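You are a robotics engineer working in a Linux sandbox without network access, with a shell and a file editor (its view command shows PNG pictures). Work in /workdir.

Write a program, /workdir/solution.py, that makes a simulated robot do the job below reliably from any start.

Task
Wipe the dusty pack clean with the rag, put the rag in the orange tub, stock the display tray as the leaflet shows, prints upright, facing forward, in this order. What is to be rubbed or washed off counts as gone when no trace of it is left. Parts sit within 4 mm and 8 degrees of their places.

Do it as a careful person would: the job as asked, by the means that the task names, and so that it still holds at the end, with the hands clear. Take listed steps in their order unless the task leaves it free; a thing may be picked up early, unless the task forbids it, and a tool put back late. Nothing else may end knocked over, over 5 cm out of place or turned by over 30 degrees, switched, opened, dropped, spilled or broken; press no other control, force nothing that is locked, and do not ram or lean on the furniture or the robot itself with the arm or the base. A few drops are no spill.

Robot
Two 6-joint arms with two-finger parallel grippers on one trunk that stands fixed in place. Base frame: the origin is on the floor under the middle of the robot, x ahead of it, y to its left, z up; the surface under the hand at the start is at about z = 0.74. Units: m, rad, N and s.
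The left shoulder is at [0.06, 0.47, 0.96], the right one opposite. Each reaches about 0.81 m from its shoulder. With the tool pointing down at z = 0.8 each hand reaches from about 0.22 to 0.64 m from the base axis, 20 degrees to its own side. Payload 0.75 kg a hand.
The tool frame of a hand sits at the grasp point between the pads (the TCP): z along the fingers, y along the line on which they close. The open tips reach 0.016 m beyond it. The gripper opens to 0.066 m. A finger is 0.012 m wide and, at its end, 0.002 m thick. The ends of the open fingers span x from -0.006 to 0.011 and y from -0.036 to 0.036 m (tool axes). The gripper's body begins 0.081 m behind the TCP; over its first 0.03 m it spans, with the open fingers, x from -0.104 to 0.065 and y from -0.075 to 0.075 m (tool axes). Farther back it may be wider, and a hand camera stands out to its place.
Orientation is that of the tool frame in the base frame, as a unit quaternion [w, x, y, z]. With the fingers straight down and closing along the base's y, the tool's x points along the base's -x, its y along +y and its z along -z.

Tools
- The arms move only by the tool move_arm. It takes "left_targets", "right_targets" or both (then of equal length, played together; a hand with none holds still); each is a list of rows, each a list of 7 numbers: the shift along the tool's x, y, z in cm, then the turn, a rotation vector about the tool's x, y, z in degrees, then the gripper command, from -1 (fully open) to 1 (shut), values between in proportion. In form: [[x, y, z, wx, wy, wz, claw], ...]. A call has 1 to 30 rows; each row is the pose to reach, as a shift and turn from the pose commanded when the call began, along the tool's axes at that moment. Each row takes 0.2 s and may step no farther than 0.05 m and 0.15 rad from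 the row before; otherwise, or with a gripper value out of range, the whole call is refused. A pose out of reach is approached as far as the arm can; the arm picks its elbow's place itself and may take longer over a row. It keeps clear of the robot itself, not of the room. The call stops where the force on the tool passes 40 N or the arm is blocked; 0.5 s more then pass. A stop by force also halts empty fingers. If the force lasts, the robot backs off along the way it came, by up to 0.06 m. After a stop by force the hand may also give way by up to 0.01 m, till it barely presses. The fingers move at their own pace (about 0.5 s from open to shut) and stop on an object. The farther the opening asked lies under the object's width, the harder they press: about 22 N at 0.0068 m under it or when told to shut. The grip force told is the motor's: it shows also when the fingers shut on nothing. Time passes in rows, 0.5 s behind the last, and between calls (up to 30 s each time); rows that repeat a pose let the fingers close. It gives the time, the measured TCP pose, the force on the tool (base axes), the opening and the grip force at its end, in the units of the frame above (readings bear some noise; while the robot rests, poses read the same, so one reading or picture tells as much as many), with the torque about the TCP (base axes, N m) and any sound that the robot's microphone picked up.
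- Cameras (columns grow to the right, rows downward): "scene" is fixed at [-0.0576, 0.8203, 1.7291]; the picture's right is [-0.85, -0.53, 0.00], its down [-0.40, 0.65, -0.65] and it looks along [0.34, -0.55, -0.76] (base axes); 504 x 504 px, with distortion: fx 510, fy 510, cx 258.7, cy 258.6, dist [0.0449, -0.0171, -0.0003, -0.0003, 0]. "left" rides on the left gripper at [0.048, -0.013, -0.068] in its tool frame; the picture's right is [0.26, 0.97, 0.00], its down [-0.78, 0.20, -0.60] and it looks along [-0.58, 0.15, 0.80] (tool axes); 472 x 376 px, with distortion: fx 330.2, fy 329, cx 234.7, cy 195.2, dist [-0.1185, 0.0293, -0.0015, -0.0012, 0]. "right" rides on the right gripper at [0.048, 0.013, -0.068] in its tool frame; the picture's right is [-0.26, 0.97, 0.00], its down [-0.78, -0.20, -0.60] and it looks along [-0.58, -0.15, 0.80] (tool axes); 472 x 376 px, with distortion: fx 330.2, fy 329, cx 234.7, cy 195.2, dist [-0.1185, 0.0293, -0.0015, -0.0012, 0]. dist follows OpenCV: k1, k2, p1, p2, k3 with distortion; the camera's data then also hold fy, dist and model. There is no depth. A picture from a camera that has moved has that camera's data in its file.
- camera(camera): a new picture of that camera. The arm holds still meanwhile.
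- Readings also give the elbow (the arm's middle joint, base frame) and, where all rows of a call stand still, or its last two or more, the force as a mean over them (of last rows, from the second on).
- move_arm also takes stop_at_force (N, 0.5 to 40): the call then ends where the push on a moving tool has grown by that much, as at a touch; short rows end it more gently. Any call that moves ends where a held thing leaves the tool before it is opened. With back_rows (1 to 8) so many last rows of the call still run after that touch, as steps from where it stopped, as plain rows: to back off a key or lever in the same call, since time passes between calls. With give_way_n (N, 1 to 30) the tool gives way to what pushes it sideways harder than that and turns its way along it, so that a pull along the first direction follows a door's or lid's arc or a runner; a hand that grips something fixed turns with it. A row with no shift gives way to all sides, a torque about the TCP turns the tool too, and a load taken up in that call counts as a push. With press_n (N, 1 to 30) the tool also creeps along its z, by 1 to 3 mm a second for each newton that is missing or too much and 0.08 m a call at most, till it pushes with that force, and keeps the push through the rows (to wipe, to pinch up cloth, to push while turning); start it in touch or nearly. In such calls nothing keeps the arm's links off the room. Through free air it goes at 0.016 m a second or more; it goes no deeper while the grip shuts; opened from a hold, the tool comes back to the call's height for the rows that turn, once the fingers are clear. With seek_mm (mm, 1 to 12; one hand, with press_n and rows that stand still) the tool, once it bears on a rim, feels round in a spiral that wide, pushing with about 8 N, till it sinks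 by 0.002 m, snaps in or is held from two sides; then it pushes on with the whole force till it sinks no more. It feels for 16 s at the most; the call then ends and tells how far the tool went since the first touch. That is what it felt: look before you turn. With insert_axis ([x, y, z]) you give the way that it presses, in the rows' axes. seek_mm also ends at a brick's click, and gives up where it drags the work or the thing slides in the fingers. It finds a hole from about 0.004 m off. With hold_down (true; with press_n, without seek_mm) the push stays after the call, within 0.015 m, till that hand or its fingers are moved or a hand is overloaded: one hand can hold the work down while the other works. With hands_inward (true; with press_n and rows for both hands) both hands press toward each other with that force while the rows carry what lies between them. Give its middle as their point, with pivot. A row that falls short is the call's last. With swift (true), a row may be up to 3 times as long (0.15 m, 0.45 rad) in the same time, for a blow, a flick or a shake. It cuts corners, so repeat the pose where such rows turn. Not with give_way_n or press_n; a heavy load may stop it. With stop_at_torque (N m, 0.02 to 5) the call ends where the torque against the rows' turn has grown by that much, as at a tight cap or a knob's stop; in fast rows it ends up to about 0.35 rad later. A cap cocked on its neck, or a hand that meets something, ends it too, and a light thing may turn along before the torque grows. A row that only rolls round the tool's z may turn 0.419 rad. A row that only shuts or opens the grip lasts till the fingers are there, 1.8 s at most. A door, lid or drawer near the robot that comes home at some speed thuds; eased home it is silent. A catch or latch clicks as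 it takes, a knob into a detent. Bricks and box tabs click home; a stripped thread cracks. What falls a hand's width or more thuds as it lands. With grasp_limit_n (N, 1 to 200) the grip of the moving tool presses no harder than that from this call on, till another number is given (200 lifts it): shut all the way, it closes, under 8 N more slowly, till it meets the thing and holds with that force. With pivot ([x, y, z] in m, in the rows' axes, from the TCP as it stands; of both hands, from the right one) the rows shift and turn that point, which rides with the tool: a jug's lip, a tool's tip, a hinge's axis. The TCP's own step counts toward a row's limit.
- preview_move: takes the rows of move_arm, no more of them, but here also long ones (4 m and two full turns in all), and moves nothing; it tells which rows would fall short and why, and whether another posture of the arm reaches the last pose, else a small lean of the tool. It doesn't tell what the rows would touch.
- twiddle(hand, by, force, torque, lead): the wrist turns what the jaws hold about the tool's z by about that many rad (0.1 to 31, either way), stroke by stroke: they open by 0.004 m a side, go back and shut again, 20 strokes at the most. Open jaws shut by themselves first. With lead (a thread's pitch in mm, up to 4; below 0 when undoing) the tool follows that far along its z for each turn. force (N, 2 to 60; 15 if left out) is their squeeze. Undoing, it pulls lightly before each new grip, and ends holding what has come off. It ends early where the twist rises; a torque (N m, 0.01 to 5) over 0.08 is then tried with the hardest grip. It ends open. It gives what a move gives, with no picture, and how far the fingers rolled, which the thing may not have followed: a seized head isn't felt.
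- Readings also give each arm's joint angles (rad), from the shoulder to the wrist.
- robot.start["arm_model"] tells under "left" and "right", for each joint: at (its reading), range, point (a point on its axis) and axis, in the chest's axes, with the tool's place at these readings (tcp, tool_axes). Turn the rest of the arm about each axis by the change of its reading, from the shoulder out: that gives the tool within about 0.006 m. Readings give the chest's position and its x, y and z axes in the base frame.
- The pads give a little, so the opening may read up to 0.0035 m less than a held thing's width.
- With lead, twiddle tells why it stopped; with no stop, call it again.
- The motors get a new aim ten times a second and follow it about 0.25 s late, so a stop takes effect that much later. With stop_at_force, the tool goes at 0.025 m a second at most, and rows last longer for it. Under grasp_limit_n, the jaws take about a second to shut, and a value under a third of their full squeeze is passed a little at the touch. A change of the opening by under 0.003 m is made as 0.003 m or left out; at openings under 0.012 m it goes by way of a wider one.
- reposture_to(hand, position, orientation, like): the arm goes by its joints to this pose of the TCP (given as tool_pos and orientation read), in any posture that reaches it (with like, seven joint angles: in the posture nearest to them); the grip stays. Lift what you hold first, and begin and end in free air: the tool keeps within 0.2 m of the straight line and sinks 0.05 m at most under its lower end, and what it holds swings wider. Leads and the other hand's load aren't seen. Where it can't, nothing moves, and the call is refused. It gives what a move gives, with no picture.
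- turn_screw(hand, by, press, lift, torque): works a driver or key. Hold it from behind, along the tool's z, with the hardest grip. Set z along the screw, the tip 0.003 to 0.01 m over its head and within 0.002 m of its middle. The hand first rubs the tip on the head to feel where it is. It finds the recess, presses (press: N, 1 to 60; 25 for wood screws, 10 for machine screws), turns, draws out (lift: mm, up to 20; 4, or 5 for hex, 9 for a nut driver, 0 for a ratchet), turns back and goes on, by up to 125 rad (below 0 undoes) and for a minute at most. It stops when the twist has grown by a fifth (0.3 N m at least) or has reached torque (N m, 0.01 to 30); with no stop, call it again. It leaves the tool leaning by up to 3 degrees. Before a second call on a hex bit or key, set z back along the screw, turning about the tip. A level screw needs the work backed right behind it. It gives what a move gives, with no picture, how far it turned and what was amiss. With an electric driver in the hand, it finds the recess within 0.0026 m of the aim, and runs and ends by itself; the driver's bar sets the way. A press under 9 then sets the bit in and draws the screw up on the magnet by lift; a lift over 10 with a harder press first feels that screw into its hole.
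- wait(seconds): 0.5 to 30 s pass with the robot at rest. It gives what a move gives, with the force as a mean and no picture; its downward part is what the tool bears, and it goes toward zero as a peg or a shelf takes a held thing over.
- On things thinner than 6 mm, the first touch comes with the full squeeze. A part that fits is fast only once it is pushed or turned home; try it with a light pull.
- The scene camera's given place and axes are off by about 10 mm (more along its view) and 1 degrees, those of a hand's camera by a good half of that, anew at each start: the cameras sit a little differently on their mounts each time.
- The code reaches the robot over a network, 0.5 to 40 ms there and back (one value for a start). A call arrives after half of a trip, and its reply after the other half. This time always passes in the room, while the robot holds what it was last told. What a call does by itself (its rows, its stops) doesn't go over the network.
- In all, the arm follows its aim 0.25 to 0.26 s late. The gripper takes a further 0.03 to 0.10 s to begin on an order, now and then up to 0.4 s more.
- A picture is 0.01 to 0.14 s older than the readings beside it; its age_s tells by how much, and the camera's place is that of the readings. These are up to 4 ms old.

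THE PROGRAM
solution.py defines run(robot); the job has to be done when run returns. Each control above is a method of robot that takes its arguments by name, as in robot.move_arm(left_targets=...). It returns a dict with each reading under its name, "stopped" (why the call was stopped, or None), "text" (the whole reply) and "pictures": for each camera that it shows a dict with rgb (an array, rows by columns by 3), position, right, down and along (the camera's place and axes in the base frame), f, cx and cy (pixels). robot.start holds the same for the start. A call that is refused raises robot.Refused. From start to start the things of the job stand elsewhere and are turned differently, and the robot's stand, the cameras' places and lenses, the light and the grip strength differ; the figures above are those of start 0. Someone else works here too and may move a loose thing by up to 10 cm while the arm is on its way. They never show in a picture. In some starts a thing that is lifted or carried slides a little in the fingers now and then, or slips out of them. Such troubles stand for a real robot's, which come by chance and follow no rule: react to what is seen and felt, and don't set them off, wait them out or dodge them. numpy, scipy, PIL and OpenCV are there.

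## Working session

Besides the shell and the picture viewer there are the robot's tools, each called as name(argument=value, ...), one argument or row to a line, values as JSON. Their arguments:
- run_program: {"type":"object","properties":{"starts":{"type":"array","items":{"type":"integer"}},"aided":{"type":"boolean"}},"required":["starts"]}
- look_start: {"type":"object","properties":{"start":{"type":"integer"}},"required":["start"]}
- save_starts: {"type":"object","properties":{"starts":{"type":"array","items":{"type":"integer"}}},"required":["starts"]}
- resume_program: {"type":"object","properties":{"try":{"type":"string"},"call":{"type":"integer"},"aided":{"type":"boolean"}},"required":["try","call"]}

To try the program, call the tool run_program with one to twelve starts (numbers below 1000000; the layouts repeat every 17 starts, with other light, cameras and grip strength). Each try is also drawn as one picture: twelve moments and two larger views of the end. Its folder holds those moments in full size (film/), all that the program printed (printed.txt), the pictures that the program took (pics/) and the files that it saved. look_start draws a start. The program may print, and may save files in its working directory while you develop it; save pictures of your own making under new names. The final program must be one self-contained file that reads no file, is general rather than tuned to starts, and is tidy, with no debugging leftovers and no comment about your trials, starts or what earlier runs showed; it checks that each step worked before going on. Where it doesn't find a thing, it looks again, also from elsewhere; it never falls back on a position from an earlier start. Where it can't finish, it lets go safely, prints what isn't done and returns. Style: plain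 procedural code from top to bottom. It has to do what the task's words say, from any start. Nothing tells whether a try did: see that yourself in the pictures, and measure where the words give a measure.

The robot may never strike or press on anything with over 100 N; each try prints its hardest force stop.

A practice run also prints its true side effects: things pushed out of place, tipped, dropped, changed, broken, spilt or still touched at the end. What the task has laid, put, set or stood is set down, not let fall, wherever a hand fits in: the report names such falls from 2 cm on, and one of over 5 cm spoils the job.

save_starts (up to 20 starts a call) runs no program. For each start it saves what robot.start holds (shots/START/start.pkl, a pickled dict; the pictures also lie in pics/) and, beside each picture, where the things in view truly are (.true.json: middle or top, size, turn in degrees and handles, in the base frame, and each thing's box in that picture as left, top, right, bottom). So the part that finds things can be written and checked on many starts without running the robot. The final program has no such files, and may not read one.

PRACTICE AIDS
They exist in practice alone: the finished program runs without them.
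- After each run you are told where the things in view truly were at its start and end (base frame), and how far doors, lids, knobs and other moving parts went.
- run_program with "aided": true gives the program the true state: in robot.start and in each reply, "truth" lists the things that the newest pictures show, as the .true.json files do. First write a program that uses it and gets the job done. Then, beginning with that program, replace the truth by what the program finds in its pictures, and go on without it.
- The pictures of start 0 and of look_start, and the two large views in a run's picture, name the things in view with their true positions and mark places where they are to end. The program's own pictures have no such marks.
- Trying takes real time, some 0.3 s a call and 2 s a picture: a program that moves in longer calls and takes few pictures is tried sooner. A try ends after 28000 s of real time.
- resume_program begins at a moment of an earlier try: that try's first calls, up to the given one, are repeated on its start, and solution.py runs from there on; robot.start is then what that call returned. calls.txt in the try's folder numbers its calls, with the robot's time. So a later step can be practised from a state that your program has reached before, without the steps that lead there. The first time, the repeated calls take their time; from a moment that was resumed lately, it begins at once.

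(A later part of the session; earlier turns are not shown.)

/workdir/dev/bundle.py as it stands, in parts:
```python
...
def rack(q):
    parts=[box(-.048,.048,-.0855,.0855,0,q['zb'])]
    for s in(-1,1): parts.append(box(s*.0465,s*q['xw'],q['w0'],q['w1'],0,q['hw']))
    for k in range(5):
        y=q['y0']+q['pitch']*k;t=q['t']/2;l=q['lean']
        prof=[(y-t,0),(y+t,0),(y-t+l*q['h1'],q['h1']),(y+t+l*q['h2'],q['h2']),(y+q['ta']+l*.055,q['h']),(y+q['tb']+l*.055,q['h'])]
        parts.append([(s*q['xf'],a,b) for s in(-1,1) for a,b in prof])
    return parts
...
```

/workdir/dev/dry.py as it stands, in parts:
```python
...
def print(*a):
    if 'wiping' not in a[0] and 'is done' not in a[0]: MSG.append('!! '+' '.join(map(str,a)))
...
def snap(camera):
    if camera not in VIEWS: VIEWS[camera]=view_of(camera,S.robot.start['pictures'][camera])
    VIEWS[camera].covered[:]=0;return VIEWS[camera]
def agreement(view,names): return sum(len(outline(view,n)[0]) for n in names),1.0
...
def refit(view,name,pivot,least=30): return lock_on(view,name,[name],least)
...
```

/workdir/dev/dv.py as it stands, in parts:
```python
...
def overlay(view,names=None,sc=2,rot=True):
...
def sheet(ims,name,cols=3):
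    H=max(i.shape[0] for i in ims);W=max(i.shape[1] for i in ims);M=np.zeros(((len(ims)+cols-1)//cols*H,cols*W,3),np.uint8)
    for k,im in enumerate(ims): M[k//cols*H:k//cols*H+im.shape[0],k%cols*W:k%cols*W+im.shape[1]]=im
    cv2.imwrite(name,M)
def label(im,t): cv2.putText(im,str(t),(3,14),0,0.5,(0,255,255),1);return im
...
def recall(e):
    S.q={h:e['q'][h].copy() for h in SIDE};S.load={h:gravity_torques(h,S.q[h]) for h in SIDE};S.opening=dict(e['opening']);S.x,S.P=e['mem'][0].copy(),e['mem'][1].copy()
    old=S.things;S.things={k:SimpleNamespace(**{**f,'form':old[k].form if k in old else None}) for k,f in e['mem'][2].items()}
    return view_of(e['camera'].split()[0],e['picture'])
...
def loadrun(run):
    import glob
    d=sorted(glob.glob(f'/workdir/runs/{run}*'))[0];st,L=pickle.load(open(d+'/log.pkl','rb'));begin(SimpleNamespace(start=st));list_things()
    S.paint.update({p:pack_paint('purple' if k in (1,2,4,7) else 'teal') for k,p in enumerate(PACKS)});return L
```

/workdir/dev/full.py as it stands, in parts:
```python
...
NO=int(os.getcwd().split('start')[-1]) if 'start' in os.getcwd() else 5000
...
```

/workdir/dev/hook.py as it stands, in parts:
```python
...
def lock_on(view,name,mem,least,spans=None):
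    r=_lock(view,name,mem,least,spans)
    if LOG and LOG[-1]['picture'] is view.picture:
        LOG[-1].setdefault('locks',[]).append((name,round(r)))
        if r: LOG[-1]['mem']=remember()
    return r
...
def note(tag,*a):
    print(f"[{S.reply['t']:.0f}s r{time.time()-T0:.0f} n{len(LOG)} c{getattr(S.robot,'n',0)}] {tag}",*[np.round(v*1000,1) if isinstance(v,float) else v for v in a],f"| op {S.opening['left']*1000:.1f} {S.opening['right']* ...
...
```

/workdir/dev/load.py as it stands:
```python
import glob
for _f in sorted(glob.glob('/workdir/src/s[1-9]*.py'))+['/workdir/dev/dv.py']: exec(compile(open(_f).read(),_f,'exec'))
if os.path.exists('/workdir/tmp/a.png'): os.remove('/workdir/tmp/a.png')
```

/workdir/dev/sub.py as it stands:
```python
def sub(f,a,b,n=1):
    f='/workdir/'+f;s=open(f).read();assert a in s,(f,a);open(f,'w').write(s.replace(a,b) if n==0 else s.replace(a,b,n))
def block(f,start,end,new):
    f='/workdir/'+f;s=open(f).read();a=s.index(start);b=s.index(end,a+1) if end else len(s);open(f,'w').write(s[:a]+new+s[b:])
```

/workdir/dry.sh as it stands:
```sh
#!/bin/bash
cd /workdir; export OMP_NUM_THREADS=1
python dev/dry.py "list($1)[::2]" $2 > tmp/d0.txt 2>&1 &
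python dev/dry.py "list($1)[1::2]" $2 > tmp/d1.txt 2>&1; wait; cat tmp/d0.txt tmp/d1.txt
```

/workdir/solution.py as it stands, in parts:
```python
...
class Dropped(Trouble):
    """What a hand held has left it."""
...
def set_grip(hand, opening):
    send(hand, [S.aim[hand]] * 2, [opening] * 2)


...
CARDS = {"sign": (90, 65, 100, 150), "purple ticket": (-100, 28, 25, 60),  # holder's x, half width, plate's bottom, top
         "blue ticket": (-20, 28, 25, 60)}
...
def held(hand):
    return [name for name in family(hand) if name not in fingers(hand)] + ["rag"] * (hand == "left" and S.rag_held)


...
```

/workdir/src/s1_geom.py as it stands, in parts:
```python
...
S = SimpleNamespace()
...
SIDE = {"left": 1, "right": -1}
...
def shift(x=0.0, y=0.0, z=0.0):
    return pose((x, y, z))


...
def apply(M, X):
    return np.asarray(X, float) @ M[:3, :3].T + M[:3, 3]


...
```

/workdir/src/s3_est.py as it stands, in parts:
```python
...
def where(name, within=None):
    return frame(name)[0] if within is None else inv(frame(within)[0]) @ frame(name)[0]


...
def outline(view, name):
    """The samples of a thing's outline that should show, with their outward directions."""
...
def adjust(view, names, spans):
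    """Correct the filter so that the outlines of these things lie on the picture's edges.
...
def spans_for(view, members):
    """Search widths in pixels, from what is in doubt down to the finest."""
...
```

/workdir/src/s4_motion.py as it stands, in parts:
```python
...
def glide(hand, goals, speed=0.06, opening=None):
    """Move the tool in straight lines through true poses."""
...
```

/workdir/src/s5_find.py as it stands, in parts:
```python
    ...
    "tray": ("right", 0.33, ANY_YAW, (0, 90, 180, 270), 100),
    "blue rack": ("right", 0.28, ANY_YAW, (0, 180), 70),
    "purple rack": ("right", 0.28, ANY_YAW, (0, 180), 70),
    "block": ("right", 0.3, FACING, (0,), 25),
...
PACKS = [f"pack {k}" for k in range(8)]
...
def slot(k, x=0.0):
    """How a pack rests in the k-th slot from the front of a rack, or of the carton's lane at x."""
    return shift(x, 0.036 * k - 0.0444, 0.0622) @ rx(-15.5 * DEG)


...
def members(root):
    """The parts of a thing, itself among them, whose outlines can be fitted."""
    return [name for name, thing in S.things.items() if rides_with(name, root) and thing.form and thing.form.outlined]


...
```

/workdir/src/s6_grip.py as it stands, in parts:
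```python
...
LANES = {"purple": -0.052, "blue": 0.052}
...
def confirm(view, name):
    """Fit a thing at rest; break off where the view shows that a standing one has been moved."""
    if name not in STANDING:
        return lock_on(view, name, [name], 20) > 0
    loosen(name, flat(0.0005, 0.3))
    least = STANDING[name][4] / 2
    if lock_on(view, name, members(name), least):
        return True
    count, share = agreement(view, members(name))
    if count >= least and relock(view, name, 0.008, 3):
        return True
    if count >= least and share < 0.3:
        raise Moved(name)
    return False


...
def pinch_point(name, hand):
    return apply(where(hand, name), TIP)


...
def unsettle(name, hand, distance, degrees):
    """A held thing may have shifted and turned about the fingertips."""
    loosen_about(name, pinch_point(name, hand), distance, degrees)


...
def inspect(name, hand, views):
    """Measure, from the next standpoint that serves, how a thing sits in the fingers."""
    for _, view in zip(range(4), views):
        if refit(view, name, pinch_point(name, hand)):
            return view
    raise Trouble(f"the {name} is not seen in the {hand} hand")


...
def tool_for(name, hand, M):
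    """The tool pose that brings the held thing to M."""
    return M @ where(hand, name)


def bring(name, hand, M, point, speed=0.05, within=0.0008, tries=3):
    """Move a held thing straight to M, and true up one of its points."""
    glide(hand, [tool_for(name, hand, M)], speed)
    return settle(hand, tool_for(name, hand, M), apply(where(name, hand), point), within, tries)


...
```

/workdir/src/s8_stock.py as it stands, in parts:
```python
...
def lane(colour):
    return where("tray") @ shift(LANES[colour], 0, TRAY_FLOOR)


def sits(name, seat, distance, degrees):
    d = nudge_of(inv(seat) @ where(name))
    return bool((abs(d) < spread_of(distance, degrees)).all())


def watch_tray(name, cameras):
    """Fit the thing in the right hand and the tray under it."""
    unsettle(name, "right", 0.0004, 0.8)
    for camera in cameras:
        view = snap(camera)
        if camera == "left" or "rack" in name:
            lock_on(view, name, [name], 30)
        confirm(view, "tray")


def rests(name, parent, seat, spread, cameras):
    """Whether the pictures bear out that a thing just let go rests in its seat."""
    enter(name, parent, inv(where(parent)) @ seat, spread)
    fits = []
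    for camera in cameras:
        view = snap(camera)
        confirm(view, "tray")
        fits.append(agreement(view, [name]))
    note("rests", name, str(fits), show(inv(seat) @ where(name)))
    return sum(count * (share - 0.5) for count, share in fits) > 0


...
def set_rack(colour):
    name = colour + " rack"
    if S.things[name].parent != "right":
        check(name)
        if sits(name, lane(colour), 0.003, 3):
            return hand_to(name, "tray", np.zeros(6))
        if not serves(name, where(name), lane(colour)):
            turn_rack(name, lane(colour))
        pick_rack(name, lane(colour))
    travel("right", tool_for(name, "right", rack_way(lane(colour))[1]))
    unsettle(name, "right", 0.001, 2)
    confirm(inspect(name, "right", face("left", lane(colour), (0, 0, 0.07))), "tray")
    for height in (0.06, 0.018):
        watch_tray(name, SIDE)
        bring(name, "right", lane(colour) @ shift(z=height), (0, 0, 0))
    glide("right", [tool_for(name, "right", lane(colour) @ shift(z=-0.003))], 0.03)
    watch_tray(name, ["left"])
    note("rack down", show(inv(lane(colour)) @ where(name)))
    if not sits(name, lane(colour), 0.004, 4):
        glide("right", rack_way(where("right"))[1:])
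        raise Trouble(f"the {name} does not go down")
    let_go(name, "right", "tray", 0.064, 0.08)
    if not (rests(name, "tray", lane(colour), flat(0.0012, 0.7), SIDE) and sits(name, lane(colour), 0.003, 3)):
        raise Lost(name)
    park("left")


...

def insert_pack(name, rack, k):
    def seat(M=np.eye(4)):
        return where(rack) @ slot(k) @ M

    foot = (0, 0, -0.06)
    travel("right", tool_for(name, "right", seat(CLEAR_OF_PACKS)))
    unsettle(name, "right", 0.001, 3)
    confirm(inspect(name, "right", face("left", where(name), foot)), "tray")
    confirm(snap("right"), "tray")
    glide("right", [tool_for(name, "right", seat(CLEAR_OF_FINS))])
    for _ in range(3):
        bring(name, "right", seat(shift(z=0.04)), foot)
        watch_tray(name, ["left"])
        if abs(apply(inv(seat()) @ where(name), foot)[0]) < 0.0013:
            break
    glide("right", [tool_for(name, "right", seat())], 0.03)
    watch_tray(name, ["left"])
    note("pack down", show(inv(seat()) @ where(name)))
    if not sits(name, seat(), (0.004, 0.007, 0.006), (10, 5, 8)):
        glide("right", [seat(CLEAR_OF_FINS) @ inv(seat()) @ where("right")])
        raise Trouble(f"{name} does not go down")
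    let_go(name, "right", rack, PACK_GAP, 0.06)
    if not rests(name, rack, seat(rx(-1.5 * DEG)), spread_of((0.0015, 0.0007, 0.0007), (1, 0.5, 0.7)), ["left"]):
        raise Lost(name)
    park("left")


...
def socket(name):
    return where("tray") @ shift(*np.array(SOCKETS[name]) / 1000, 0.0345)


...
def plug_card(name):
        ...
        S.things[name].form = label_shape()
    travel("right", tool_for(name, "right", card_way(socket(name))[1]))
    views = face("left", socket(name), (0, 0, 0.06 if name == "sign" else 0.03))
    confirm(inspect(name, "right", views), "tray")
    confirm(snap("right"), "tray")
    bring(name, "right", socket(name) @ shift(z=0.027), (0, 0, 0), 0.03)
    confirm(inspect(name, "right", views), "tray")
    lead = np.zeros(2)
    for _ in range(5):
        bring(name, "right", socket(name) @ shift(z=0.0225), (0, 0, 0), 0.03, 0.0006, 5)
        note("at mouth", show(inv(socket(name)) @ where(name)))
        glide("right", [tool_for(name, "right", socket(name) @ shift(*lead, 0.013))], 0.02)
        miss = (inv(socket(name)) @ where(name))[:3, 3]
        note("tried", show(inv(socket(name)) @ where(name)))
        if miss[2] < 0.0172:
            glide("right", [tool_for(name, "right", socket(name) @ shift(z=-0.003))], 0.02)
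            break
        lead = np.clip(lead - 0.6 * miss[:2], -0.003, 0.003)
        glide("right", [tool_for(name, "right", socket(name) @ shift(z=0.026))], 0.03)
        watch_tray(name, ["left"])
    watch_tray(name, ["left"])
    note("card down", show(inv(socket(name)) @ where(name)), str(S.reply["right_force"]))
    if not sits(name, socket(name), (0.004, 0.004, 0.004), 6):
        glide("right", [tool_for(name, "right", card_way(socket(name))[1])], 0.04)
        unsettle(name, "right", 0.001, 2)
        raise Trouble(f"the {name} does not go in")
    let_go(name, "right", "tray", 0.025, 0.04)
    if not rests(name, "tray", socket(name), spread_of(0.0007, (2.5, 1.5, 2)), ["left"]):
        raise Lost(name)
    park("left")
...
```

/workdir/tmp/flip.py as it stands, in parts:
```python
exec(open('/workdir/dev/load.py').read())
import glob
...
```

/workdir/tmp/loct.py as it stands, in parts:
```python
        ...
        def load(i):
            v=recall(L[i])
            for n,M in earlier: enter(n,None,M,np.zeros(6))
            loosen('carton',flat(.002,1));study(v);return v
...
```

```bash
cd /workdir && cat > tmp/fin.py <<'E'
exec(open('/workdir/dev/load.py').read())
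import glob,re
for d in sorted(glob.glob(f'runs/{sys.argv[1]}_*')):
    L=loadrun(d[5:]);T=None
    for e in L[::-1]:
        T=e['reply'].get('truth')
        if T: break
    notes=open(d+'/notes.txt').read()
    recall(L[-1])
    if S.things['pack 0'].parent!='blue rack': continue
    out=[]
    for r in ('purple rack','blue rack'):
        out.append(f"{r[0]} {(where(r,'tray')[0,3]-LANES[r[:-5]])*1000:+.1f}:")
        for p in sorted((p for p in PACKS if S.things[p].parent==r),key=lambda p:-where(p,r)[1,3]):
            dn=re.findall(r'pack down \[ *(\S+).*\n.*rests '+p+r' .*\] \[ *(\S+)',notes)[-1]
            out.append(f"{float(dn[0]):+.1f}/{float(dn[1]):+.1f}/{where(p,r)[0,3]*1000:+.1f}")
    print(d[-4:],*out);print('    ',re.findall(r'final (.*) \|',notes)[0].replace('/73','').replace('/-0','').replace('/0',''))
E
python tmp/fin.py 023; ls runs/023_start47; cat runs/023_start47/*.json 2>/dev/null | head -c 600; ls runs/023_start47/pics | tail -5
```

```text
rt34 p -0.9: -1.1/-1.3/-0.8 -1.7/-0.8/-0.6 -0.7/-1.1/-1.1 -0.5/-0.9/-1.3 b +0.3: +0.4/-0.0/+0.2 -0.9/-0.8/-0.8 -1.2/-0.2/-0.4 -0.3/-0.4/-0.8
     pa2.6(-2+0+2) ra1.4 pa3.0(-2+1+2) pa2.5(-1+1+2) pa2.7(-2+1+2) ti1.2 ra1.7 pa2.4 pa1.8 pa2.7(-1+1+2) pa2.3 ti1.0 si0.9
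rt38 p -1.1: -0.4/-0.3/+0.3 -0.1/-0.4/-0.2 -0.1/-0.6/-0.6 -0.2/-0.3/-0.8 b +0.2: +1.2/+1.0/+1.4 +0.6/+0.2/+0.2 -0.1/-0.5/-0.4 +0.4/-0.1/-0.2
     pa2.0 ra2.0 pa2.0 pa2.3 pa2.3 ti0.8 ra1.4 pa2.0 pa3.6(+3+0+2/-1) pa2.3 pa2.0 ti1.3 si1.3
rt39 p -1.2: -0.3/-0.6/+0.1 -0.3/-0.1/-0.3 -0.5/-1.1/-1.3 -0.1/-0.4/-1.5 b -1.2: -0.1/-0.1/-0.4 -0.5/-0.2/-0.4 -0.5/-0.3/-0.9 -0.1/-0.4/-1.1
     pa2.4 ra2.8(-1+3+0) pa2.4 pa3.7(-3+1+2) pa3.7(-3+1+2) ti1.3 ra1.7 pa3.4(-3+1+2) pa2.6(-1+1+2) pa3.3(-2+1+2) pa3.3(-2+1+2) ti1.0 si3.2(+0+3+1/3)
rt42 p -1.3: -0.4/-0.1/+0.0 -1.1/-1.1/-1.4 -0.0/-0.8/-1.0 -0.2/-0.4/-0.7 b -1.5: +0.2/+0.1/+0.2 +0.2/-0.3/-0.0 -0.1/-0.0/+0.0 +0.2/-0.1/-0.1
     pa2.4 ra1.7 pa2.9(-2+1+2/1) pa2.6(-1+1+2/1) pa2.3 ti0.8 ra2.4 pa2.5 pa3.3(-2+2+2/1) pa3.0(-1+2+2/1) pa2.7(-1+2+2/1) ti1.5 si0.9
rt43 p -0.8: -0.4/+0.4/+0.4 +0.4/+0.3/+0.4 +1.0/+1.2/+1.0 +1.3/+0.4/+0.4 b +0.0: +0.7/+0.7/+1.6 +0.1/+0.3/+0.1 -0.8/-0.9/-0.9 -0.2/-0.4/-1.6
     pa2.6(-1+1+2) ra2.2 pa2.4 pa2.4 pa2.4 ti1.1 ra1.1 pa2.2 pa2.3 pa2.1 pa2.4 ti0.8 si1.3
rt45 p -1.0: -0.1/+0.0/+0.6 -0.0/-0.0/+0.1 -0.2/-0.8/-1.4 +0.1/-0.3/-0.6 b +0.1: -0.3/-0.4/-0.9 -0.4/-0.5/-0.8 +0.5/+0.2/-0.3 +0.7/+0.7/+0.2
     pa2.1 ra1.6 pa2.3 pa2.7(-2+1+2) pa2.6(-2+1+2) ti0.8 ra0.8 pa2.2 pa2.4 pa2.3 pa2.3 ti1.3 si3.4(-1-3+1/3)
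rt47 p -1.7: -0.3/-0.8/-0.3 +0.7/+0.5/+0.8 -0.7/-0.9/-1.1 -0.4/-0.5/-1.3 b -0.5: -0.0/-0.1/+0.2 +0.3/+0.2/+0.4 -0.2/-0.4/-0.2 -0.2/-0.5/-0.8
     pa2.3 ra1.0 pa2.3 pa3.7(-3-1+2) pa3.7(-3-1+2) ti1.3 ra0.0 pa2.9(-2-1+2) pa2.1 pa2.1 pa2.3 ti1.4 si0.8
rt49 p -1.8: +0.6/-0.3/-0.3 -0.8/-0.8/-1.1 -1.3/-1.2/-1.4 +0.2/-0.2/-1.3 b -1.0: +1.0/+0.6/+0.6 +0.2/-1.0/-1.1 +0.9/+0.5/+0.3 +0.6/+0.4/-0.0
     pa3.6(-2-2+2) ra1.1 pa3.4(-2-2+2) pa3.6(-2-2+2) pa3.1(-1-2+2) ti1.2 ra0.7 pa2.2 pa2.2 pa2.6(-1-1+2) pa2.2 ti2.1 si1.5
rt50 p -1.7: -1.4/-1.1/-0.9 +0.2/+0.7/+0.6 -0.2/-0.4/-0.9 -0.9/-0.9/-1.6 b -0.2: +0.1/+0.1/+0.3 -0.8/-1.1/-0.9 -0.3/-0.2/-0.5 -0.0/+0.6/+0.0
     pa2.4 ra1.6 pa2.1 pa2.7(-2+1+2) pa3.2(-3+0+2) ti1.6 ra1.8 pa2.4 pa2.5 pa2.5(-1+1+2) pa2.4 ti1.3 si3.1(+1+3+1/3)
calls.txt
film
film.png
log.pkl
notes.txt
pics
printed.txt
solution.py
627_left.png
630_left.json
630_left.png
635_scene.json
635_scene.png
```

```bash
cd /workdir && ls runs/023_start47/film | tail -4; python -c "
import cv2
im=cv2.imread('runs/023_start47/film.png');print(im.shape)"
```

```text
08_687s.png
09_806s.png
10_1002s.png
11_1087s.png
(1000, 1280, 3)
```

View /workdir/runs/023_start47/film.png

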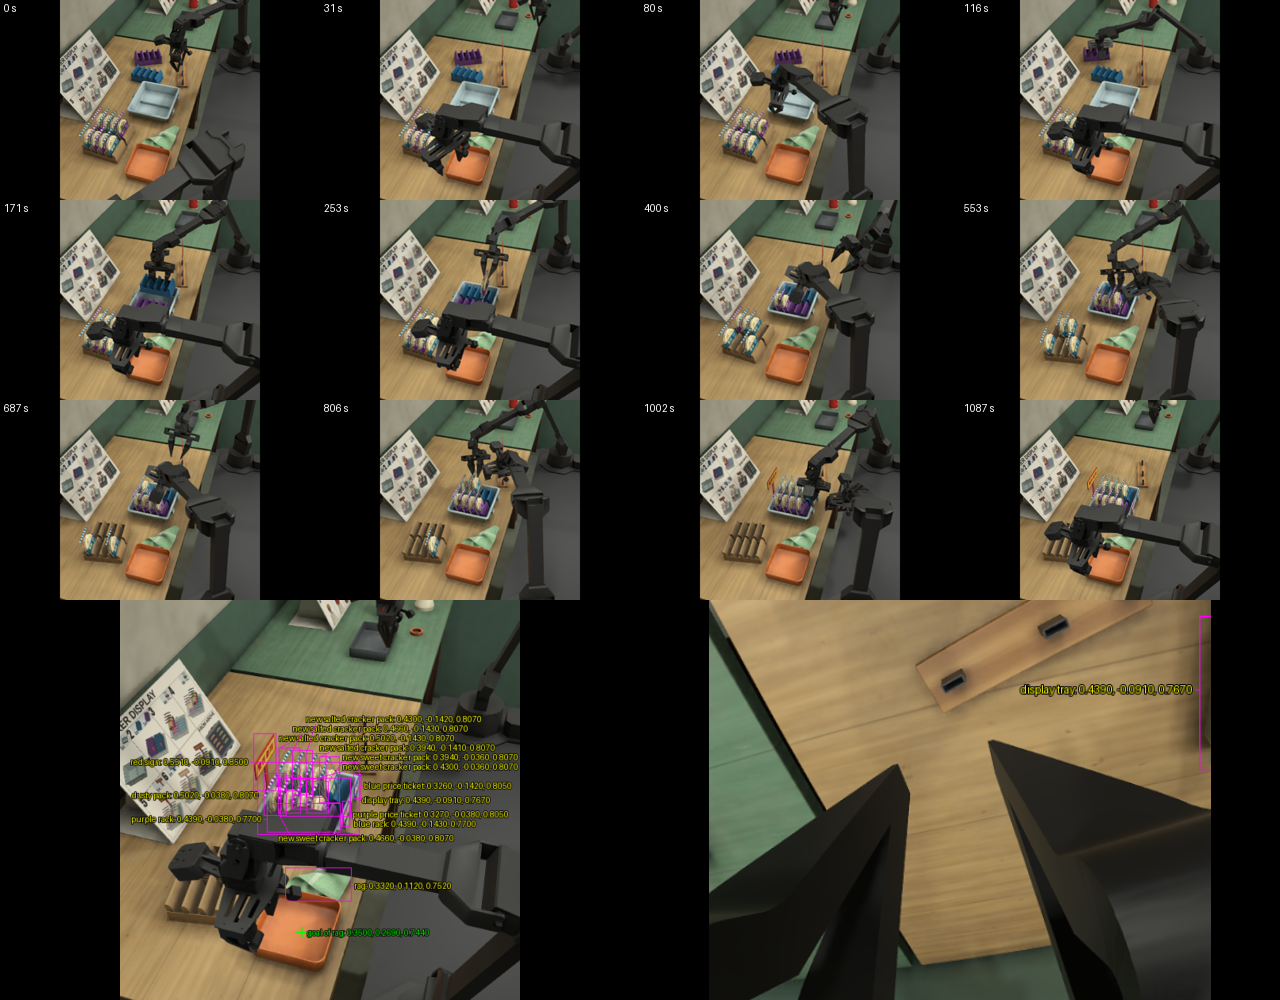

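```bash
cd /workdir && cat > tmp/ed1.py <<'E'
exec(open('/workdir/dev/sub.py').read())
block('src/s8_stock.py','def watch_tray','def rests','''def watch_tray(name):
    """Fit the thing in the right hand and the tray under it; gives whether the thing was seen."""
    unsettle(name, "right", 0.0004, 0.8)
    view = snap("left")
    confirm(view, "tray")
    return refit(view, name, pinch_point(name, "right"))


''')
sub('src/s8_stock.py','''        watch_tray(name, SIDE)
        bring(name, "right", lane(colour) @ shift(z=height), (0, 0, 0))
''','''        watch_tray(name)
        bring(name, "right", lane(colour) @ shift(z=height), (0, 0, 0))
''')
sub('src/s8_stock.py','for height in (0.06, 0.018):','for height in (0.06, 0.022, 0.004):')
sub('src/s8_stock.py','watch_tray(name, ["left"])','watch_tray(name)',0)
block('src/s8_stock.py','def insert_pack','    foot = ','''def insert_pack(name, rack, k):
    def seat(M=np.eye(4)):
        """The slot, drawn half way toward the middle of the tray's lane."""
        return where(rack) @ slot(k, (LANES[rack.split()[0]] - where(rack, "tray")[0, 3]) / 2) @ M

''')
sub('src/s8_stock.py','''        watch_tray(name)
        if abs(apply(inv(seat()) @ where(name), foot)[0]) < 0.0013:
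            break
''','''        watch_tray(name)
        if abs(apply(inv(seat()) @ where(name), foot)[0]) < 0.0013 and sits(name, seat(shift(z=0.04)), 0.005, (5, 2.5, 5)):
            break
''')
sub('src/s8_stock.py','''    for _ in range(5):
        bring(name, "right", socket(name) @ shift(z=0.0225)''','''    for misses in range(5):
        bring(name, "right", socket(name) @ shift(z=0.0225)''')
sub('src/s8_stock.py','''        glide("right", [tool_for(name, "right", socket(name) @ shift(z=0.026))], 0.03)
        watch_tray(name)
''','''        glide("right", [tool_for(name, "right", socket(name) @ shift(z=0.026))], 0.03)
        if not watch_tray(name) or misses:
            confirm(inspect(name, "right", views), "tray")
''')
E
python tmp/ed1.py; grep -n "watch_tray" src/*.py | cut -c1-100; ./dry.sh "[0,7]" | cut -c1-150
```

```text
src/s8_stock.py:14:def watch_tray(name):
src/s8_stock.py:84:        watch_tray(name)
src/s8_stock.py:87:    watch_tray(name)
src/s8_stock.py:159:        watch_tray(name)
src/s8_stock.py:163:    watch_tray(name)
src/s8_stock.py:240:        if not watch_tray(name) or misses:
src/s8_stock.py:242:    watch_tray(name)
== 0 sim 909s cpu 29 worst [(-2, 'l', "close_on<pick_pack<[('pack 1', -2)]"), (0, 'l', 'pick_pack<stock_pack<[]'), (1, 'l', 'close_on<pick_pack')]
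== 7 sim 1002s cpu 33 worst [(-9, 'l', "slide<bring_within_reach<[('pack 0', -9)]"), (-9, 'l', "slide<put_back<[('pack 0', -9)]"), (-2, 'l', "close_on
   slide carton 0.009 [-66.3 -50.9  54.1  -1.6 144.9  -5.1] [-2.1 19.9  0.   0.   0.  42. ]
   slide carton 0.009 [-66.3 -50.9  54.1  -1.6 144.9  -5.1] [-11.8 -16.2   0.    0.    0.  -42. ]
```

```bash
cd /workdir && cat > tmp/ed1.py <<'E'
exec(open('/workdir/dev/sub.py').read())
sub('src/s8_stock.py','''    return refit(view, name, pinch_point(name, "right"))
''','''    return len(outline(view, name)[0]) >= 30 and refit(view, name, pinch_point(name, "right"))
''')
E
python tmp/ed1.py; cat > tmp/fails.py <<'E'
import pickle,glob,sys,collections
C=collections.defaultdict(lambda:[0,[]])
for d in sorted(glob.glob(f'runs/{sys.argv[1]}_*')):
    st,L=pickle.load(open(d+'/log.pkl','rb'))
    for i,e in enumerate(L):
        seen={}
        for n,r in e.get('locks',[]): seen[n]=seen.get(n,0) or r
        for n,r in seen.items():
            if 'look<' in e['tag'] or 'survey' in e['tag']: continue
            k=(e['camera'][0],e['tag'][:24],n.split()[0] if 'pack' in n else n.split()[-1]);C[k][0]+=1
            if not r: C[k][1].append(f"{d.split('start')[-1]}:{i}")
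for k,(n,f) in sorted(C.items()):
    if f: print(*k,f'{len(f)}/{n}',*f[:9])
E
python tmp/fails.py 023
```

```text
l close_on<slide carton 8/12 38:78 38:114 39:122 45:84 45:119 49:116 50:80 50:115
l face<inspect rack 3/31 41:52 42:48 42:49
l rests<set_rack tray 2/22 41:37 41:77
l slide<put_back carton 5/5 38:113 39:121 45:118 49:115 50:114
l watch_tray<insert_pack pack 2/155 47:120 47:121
l watch_tray<set_rack rack 11/83 41:36 41:49 41:51 41:58 41:70 41:76 41:86 41:88 42:55
r close_on<pick_rack rack 1/23 47:28
r close_on<slide tray 1/7 50:28
r face<<genexpr> carton 3/75 39:84 39:101 39:103
r insert_pack<stock_pack tray 15/73 34:57 39:58 39:67 39:80 39:89 39:108 42:98 43:56 45:70
r plug_card<attempt tray 7/28 39:143 45:132 45:141 45:151 47:129 49:128 50:127
r slide<bring_within_reach tray 1/4 50:27
r views_round<locate block 2/5 39:134 39:137
r views_round<locate carton 5/5 39:133 39:134 39:135 39:136 39:137
r views_round<locate tray 5/5 39:133 39:134 39:135 39:136 39:137
r views_round<locate tub 5/5 39:133 39:134 39:135 39:136 39:137
r watch_tray<set_rack rack 20/56 41:33 41:35 41:48 41:50 41:55 41:57 41:67 41:69 41:73
r watch_tray<set_rack tray 43/56 34:37 34:47 34:49 39:36 39:38 39:48 41:33 41:35 41:50
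```

```bash
cd /workdir && cat > tmp/why.py <<'E'
exec(open('/workdir/dev/load.py').read())
ims=[]
for a in sys.argv[3:]:
    r,i=a.split(':');L=loadrun(f'{sys.argv[1]}_start{r}');v=recall(L[int(i)]);n=sys.argv[2];m=members(n)
    b=agreement(v,m);sp=spans_for(v,m);s=adjust(v,m,sp);c=agreement(v,m)
    print(a,'before %d %.2f'%b,sp[:2],'surprise %.0f'%s,'after %d %.2f'%c,[(k,*np.round(agreement(v,[k]),2).tolist()) for k in m if agreement(v,[k])[0]>25]);ims.append(label(overlay(v,m,1),a))
sheet(ims,'tmp/a.png',4)
E
python tmp/why.py 023 tray 34:57 39:58 39:80 39:108 42:98 45:70 39:143 45:151 47:129 49:128 50:127 50:28 | cut -c1-220
```

```text
34:57 before 0 0.00 [7, 5] surprise 0 after 0 0.00 []
39:58 before 0 0.00 [7, 5] surprise 0 after 0 0.00 []
39:80 before 16 0.88 [7, 5] surprise 1 after 16 1.00 []
39:108 before 89 0.49 [5, 5] surprise 4 after 85 0.53 [('tray', 40.0, 0.57), ('purple rack', 32.0, 0.59)]
42:98 before 77 0.55 [5, 5] surprise 2 after 77 0.56 [('purple rack', 53.0, 0.55)]
45:70 before 3 0.00 [7, 5] surprise 0 after 3 0.00 []
39:143 before 280 0.45 [5, 5] surprise 6 after 276 0.49 [('tray', 80.0, 0.96), ('purple rack', 78.0, 0.32), ('pack 0', 28.0, 0.14), ('pack 7', 54.0, 0.3)]
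45:151 before 133 0.59 [7, 5] surprise 1 after 130 0.61 [('purple rack', 42.0, 0.55), ('pack 7', 45.0, 0.78)]
47:129 before 266 0.48 [5, 5] surprise 12 after 268 0.51 [('tray', 94.0, 0.96), ('purple rack', 67.0, 0.28), ('pack 7', 55.0, 0.27)]
49:128 before 218 0.58 [5, 5] surprise 8 after 219 0.62 [('tray', 82.0, 0.99), ('purple rack', 38.0, 0.47), ('pack 7', 54.0, 0.41)]
50:127 before 256 0.50 [5, 5] surprise 17 after 260 0.58 [('tray', 104.0, 0.98), ('purple rack', 68.0, 0.41), ('pack 7', 54.0, 0.35)]
50:28 before 44 1.00 [7, 5] surprise 1 after 44 1.00 [('tray', 44.0, 1.0)]
```

View /workdir/tmp/a.png

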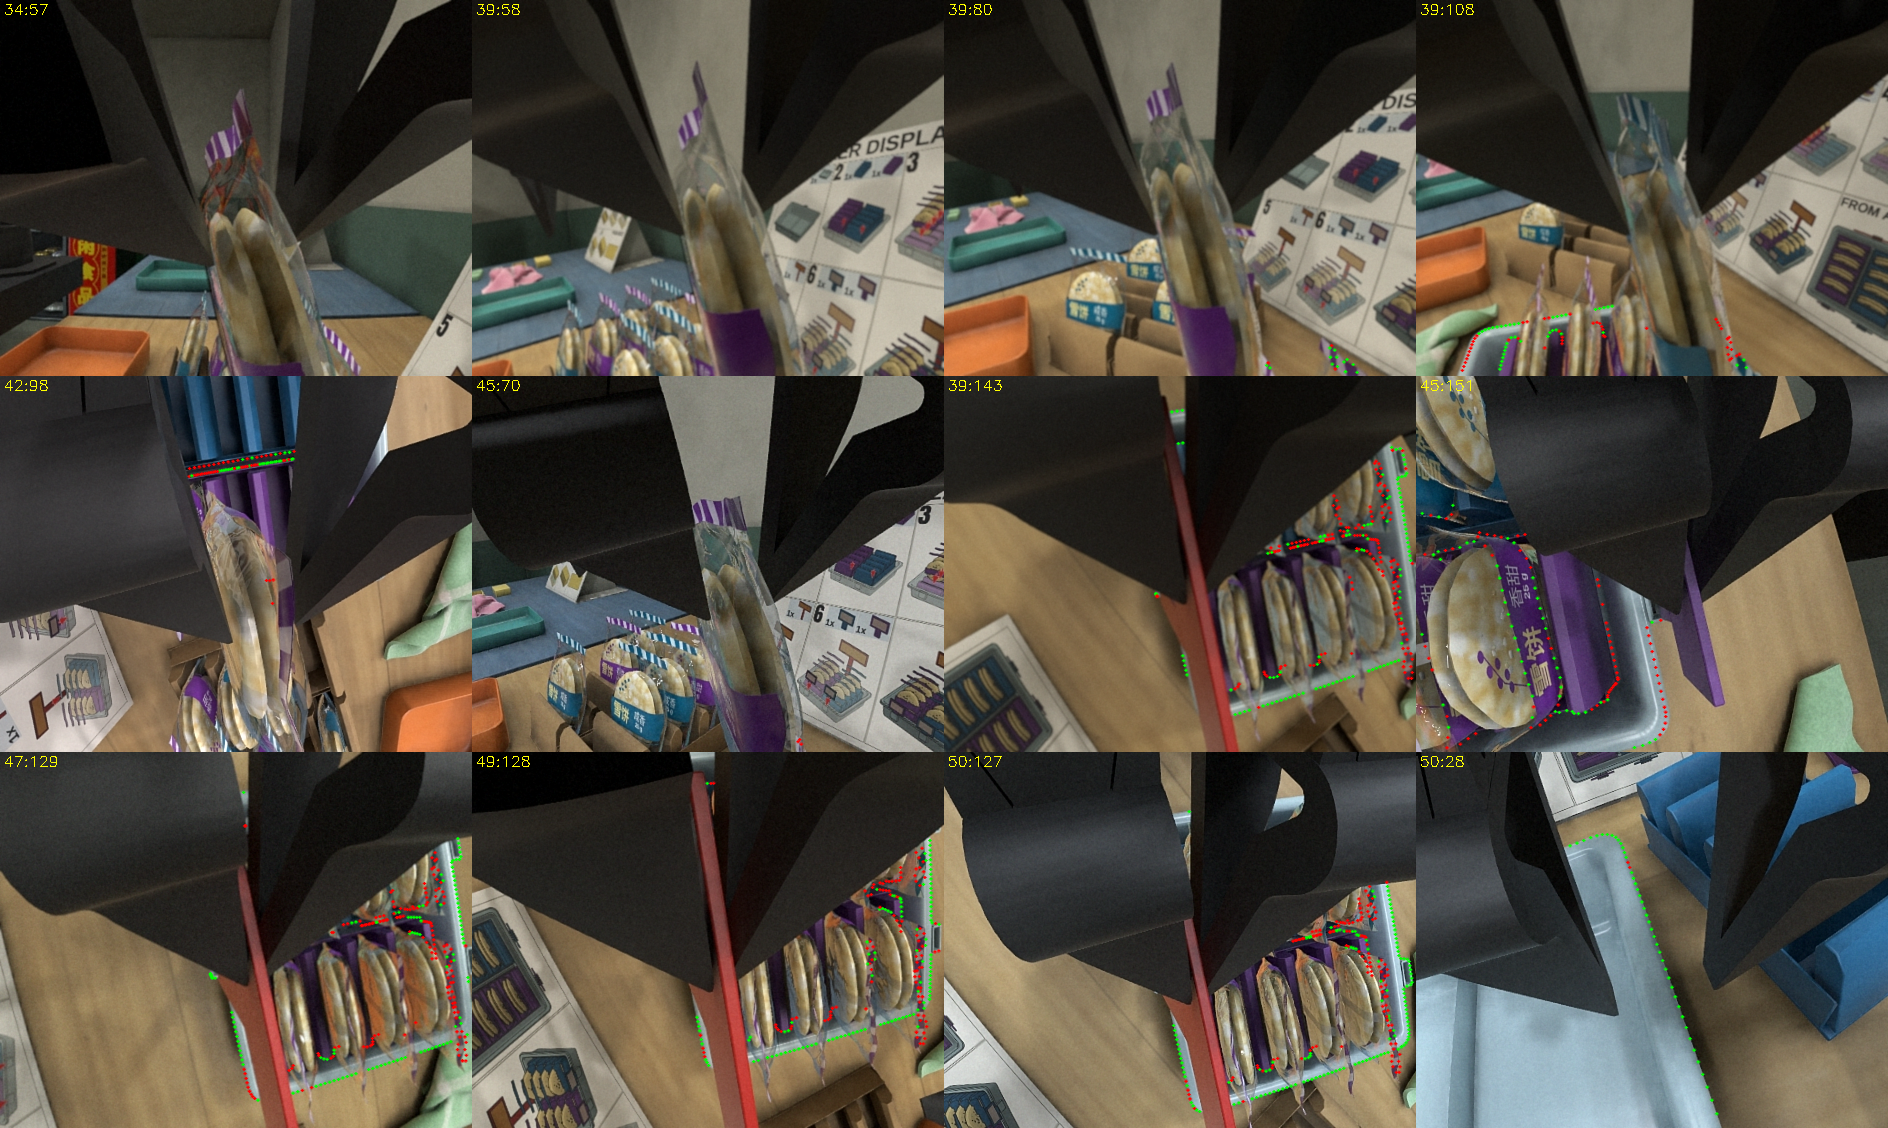

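```bash
cd /workdir && cat > tmp/ed1.py <<'E'
exec(open('/workdir/dev/sub.py').read())
sub('src/s6_grip.py','''    if lock_on(view, name, members(name), least):
        return True
    count''','''    if lock_on(view, name, members(name), least) or (name == "tray" and lock_on(view, name, [name], least)):
        return True
    count''')
E
python tmp/ed1.py; cat > dev/x2.py <<'E'

# dev experiment: open the fingers early in some lifts, and let the program recover
import random
random.seed(NO)
LEFT=[None];DONE=set()
_seize=seize
def seize(name,hand,G,deg):
    first=S.things[name].parent not in SIDE and name not in DONE
    _seize(name,hand,G,deg)
    if first and random.random()<(.5 if name in PACKS else .9 if name in CARDS else .4): LEFT[0]=random.randint(4,10);DONE.add(name)
_follow=follow
def follow(hand,path,opening=None):
    if LEFT[0] is not None and held(hand):
        n=min(LEFT[0],len(path));LEFT[0]=None
        _follow(hand,path[:n],opening);note('release',held(hand)[0],n)
        try: set_grip(hand,S.wide[hand])
        except Trouble: pass
        raise Dropped(hand)
    _follow(hand,path,opening)
E
./mk.sh dev/dv.py dev/hook.py dev/full.py dev/x2.py; python -c "import ast;ast.parse(open('solution.py').read())"
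```

```text
(no output)
```

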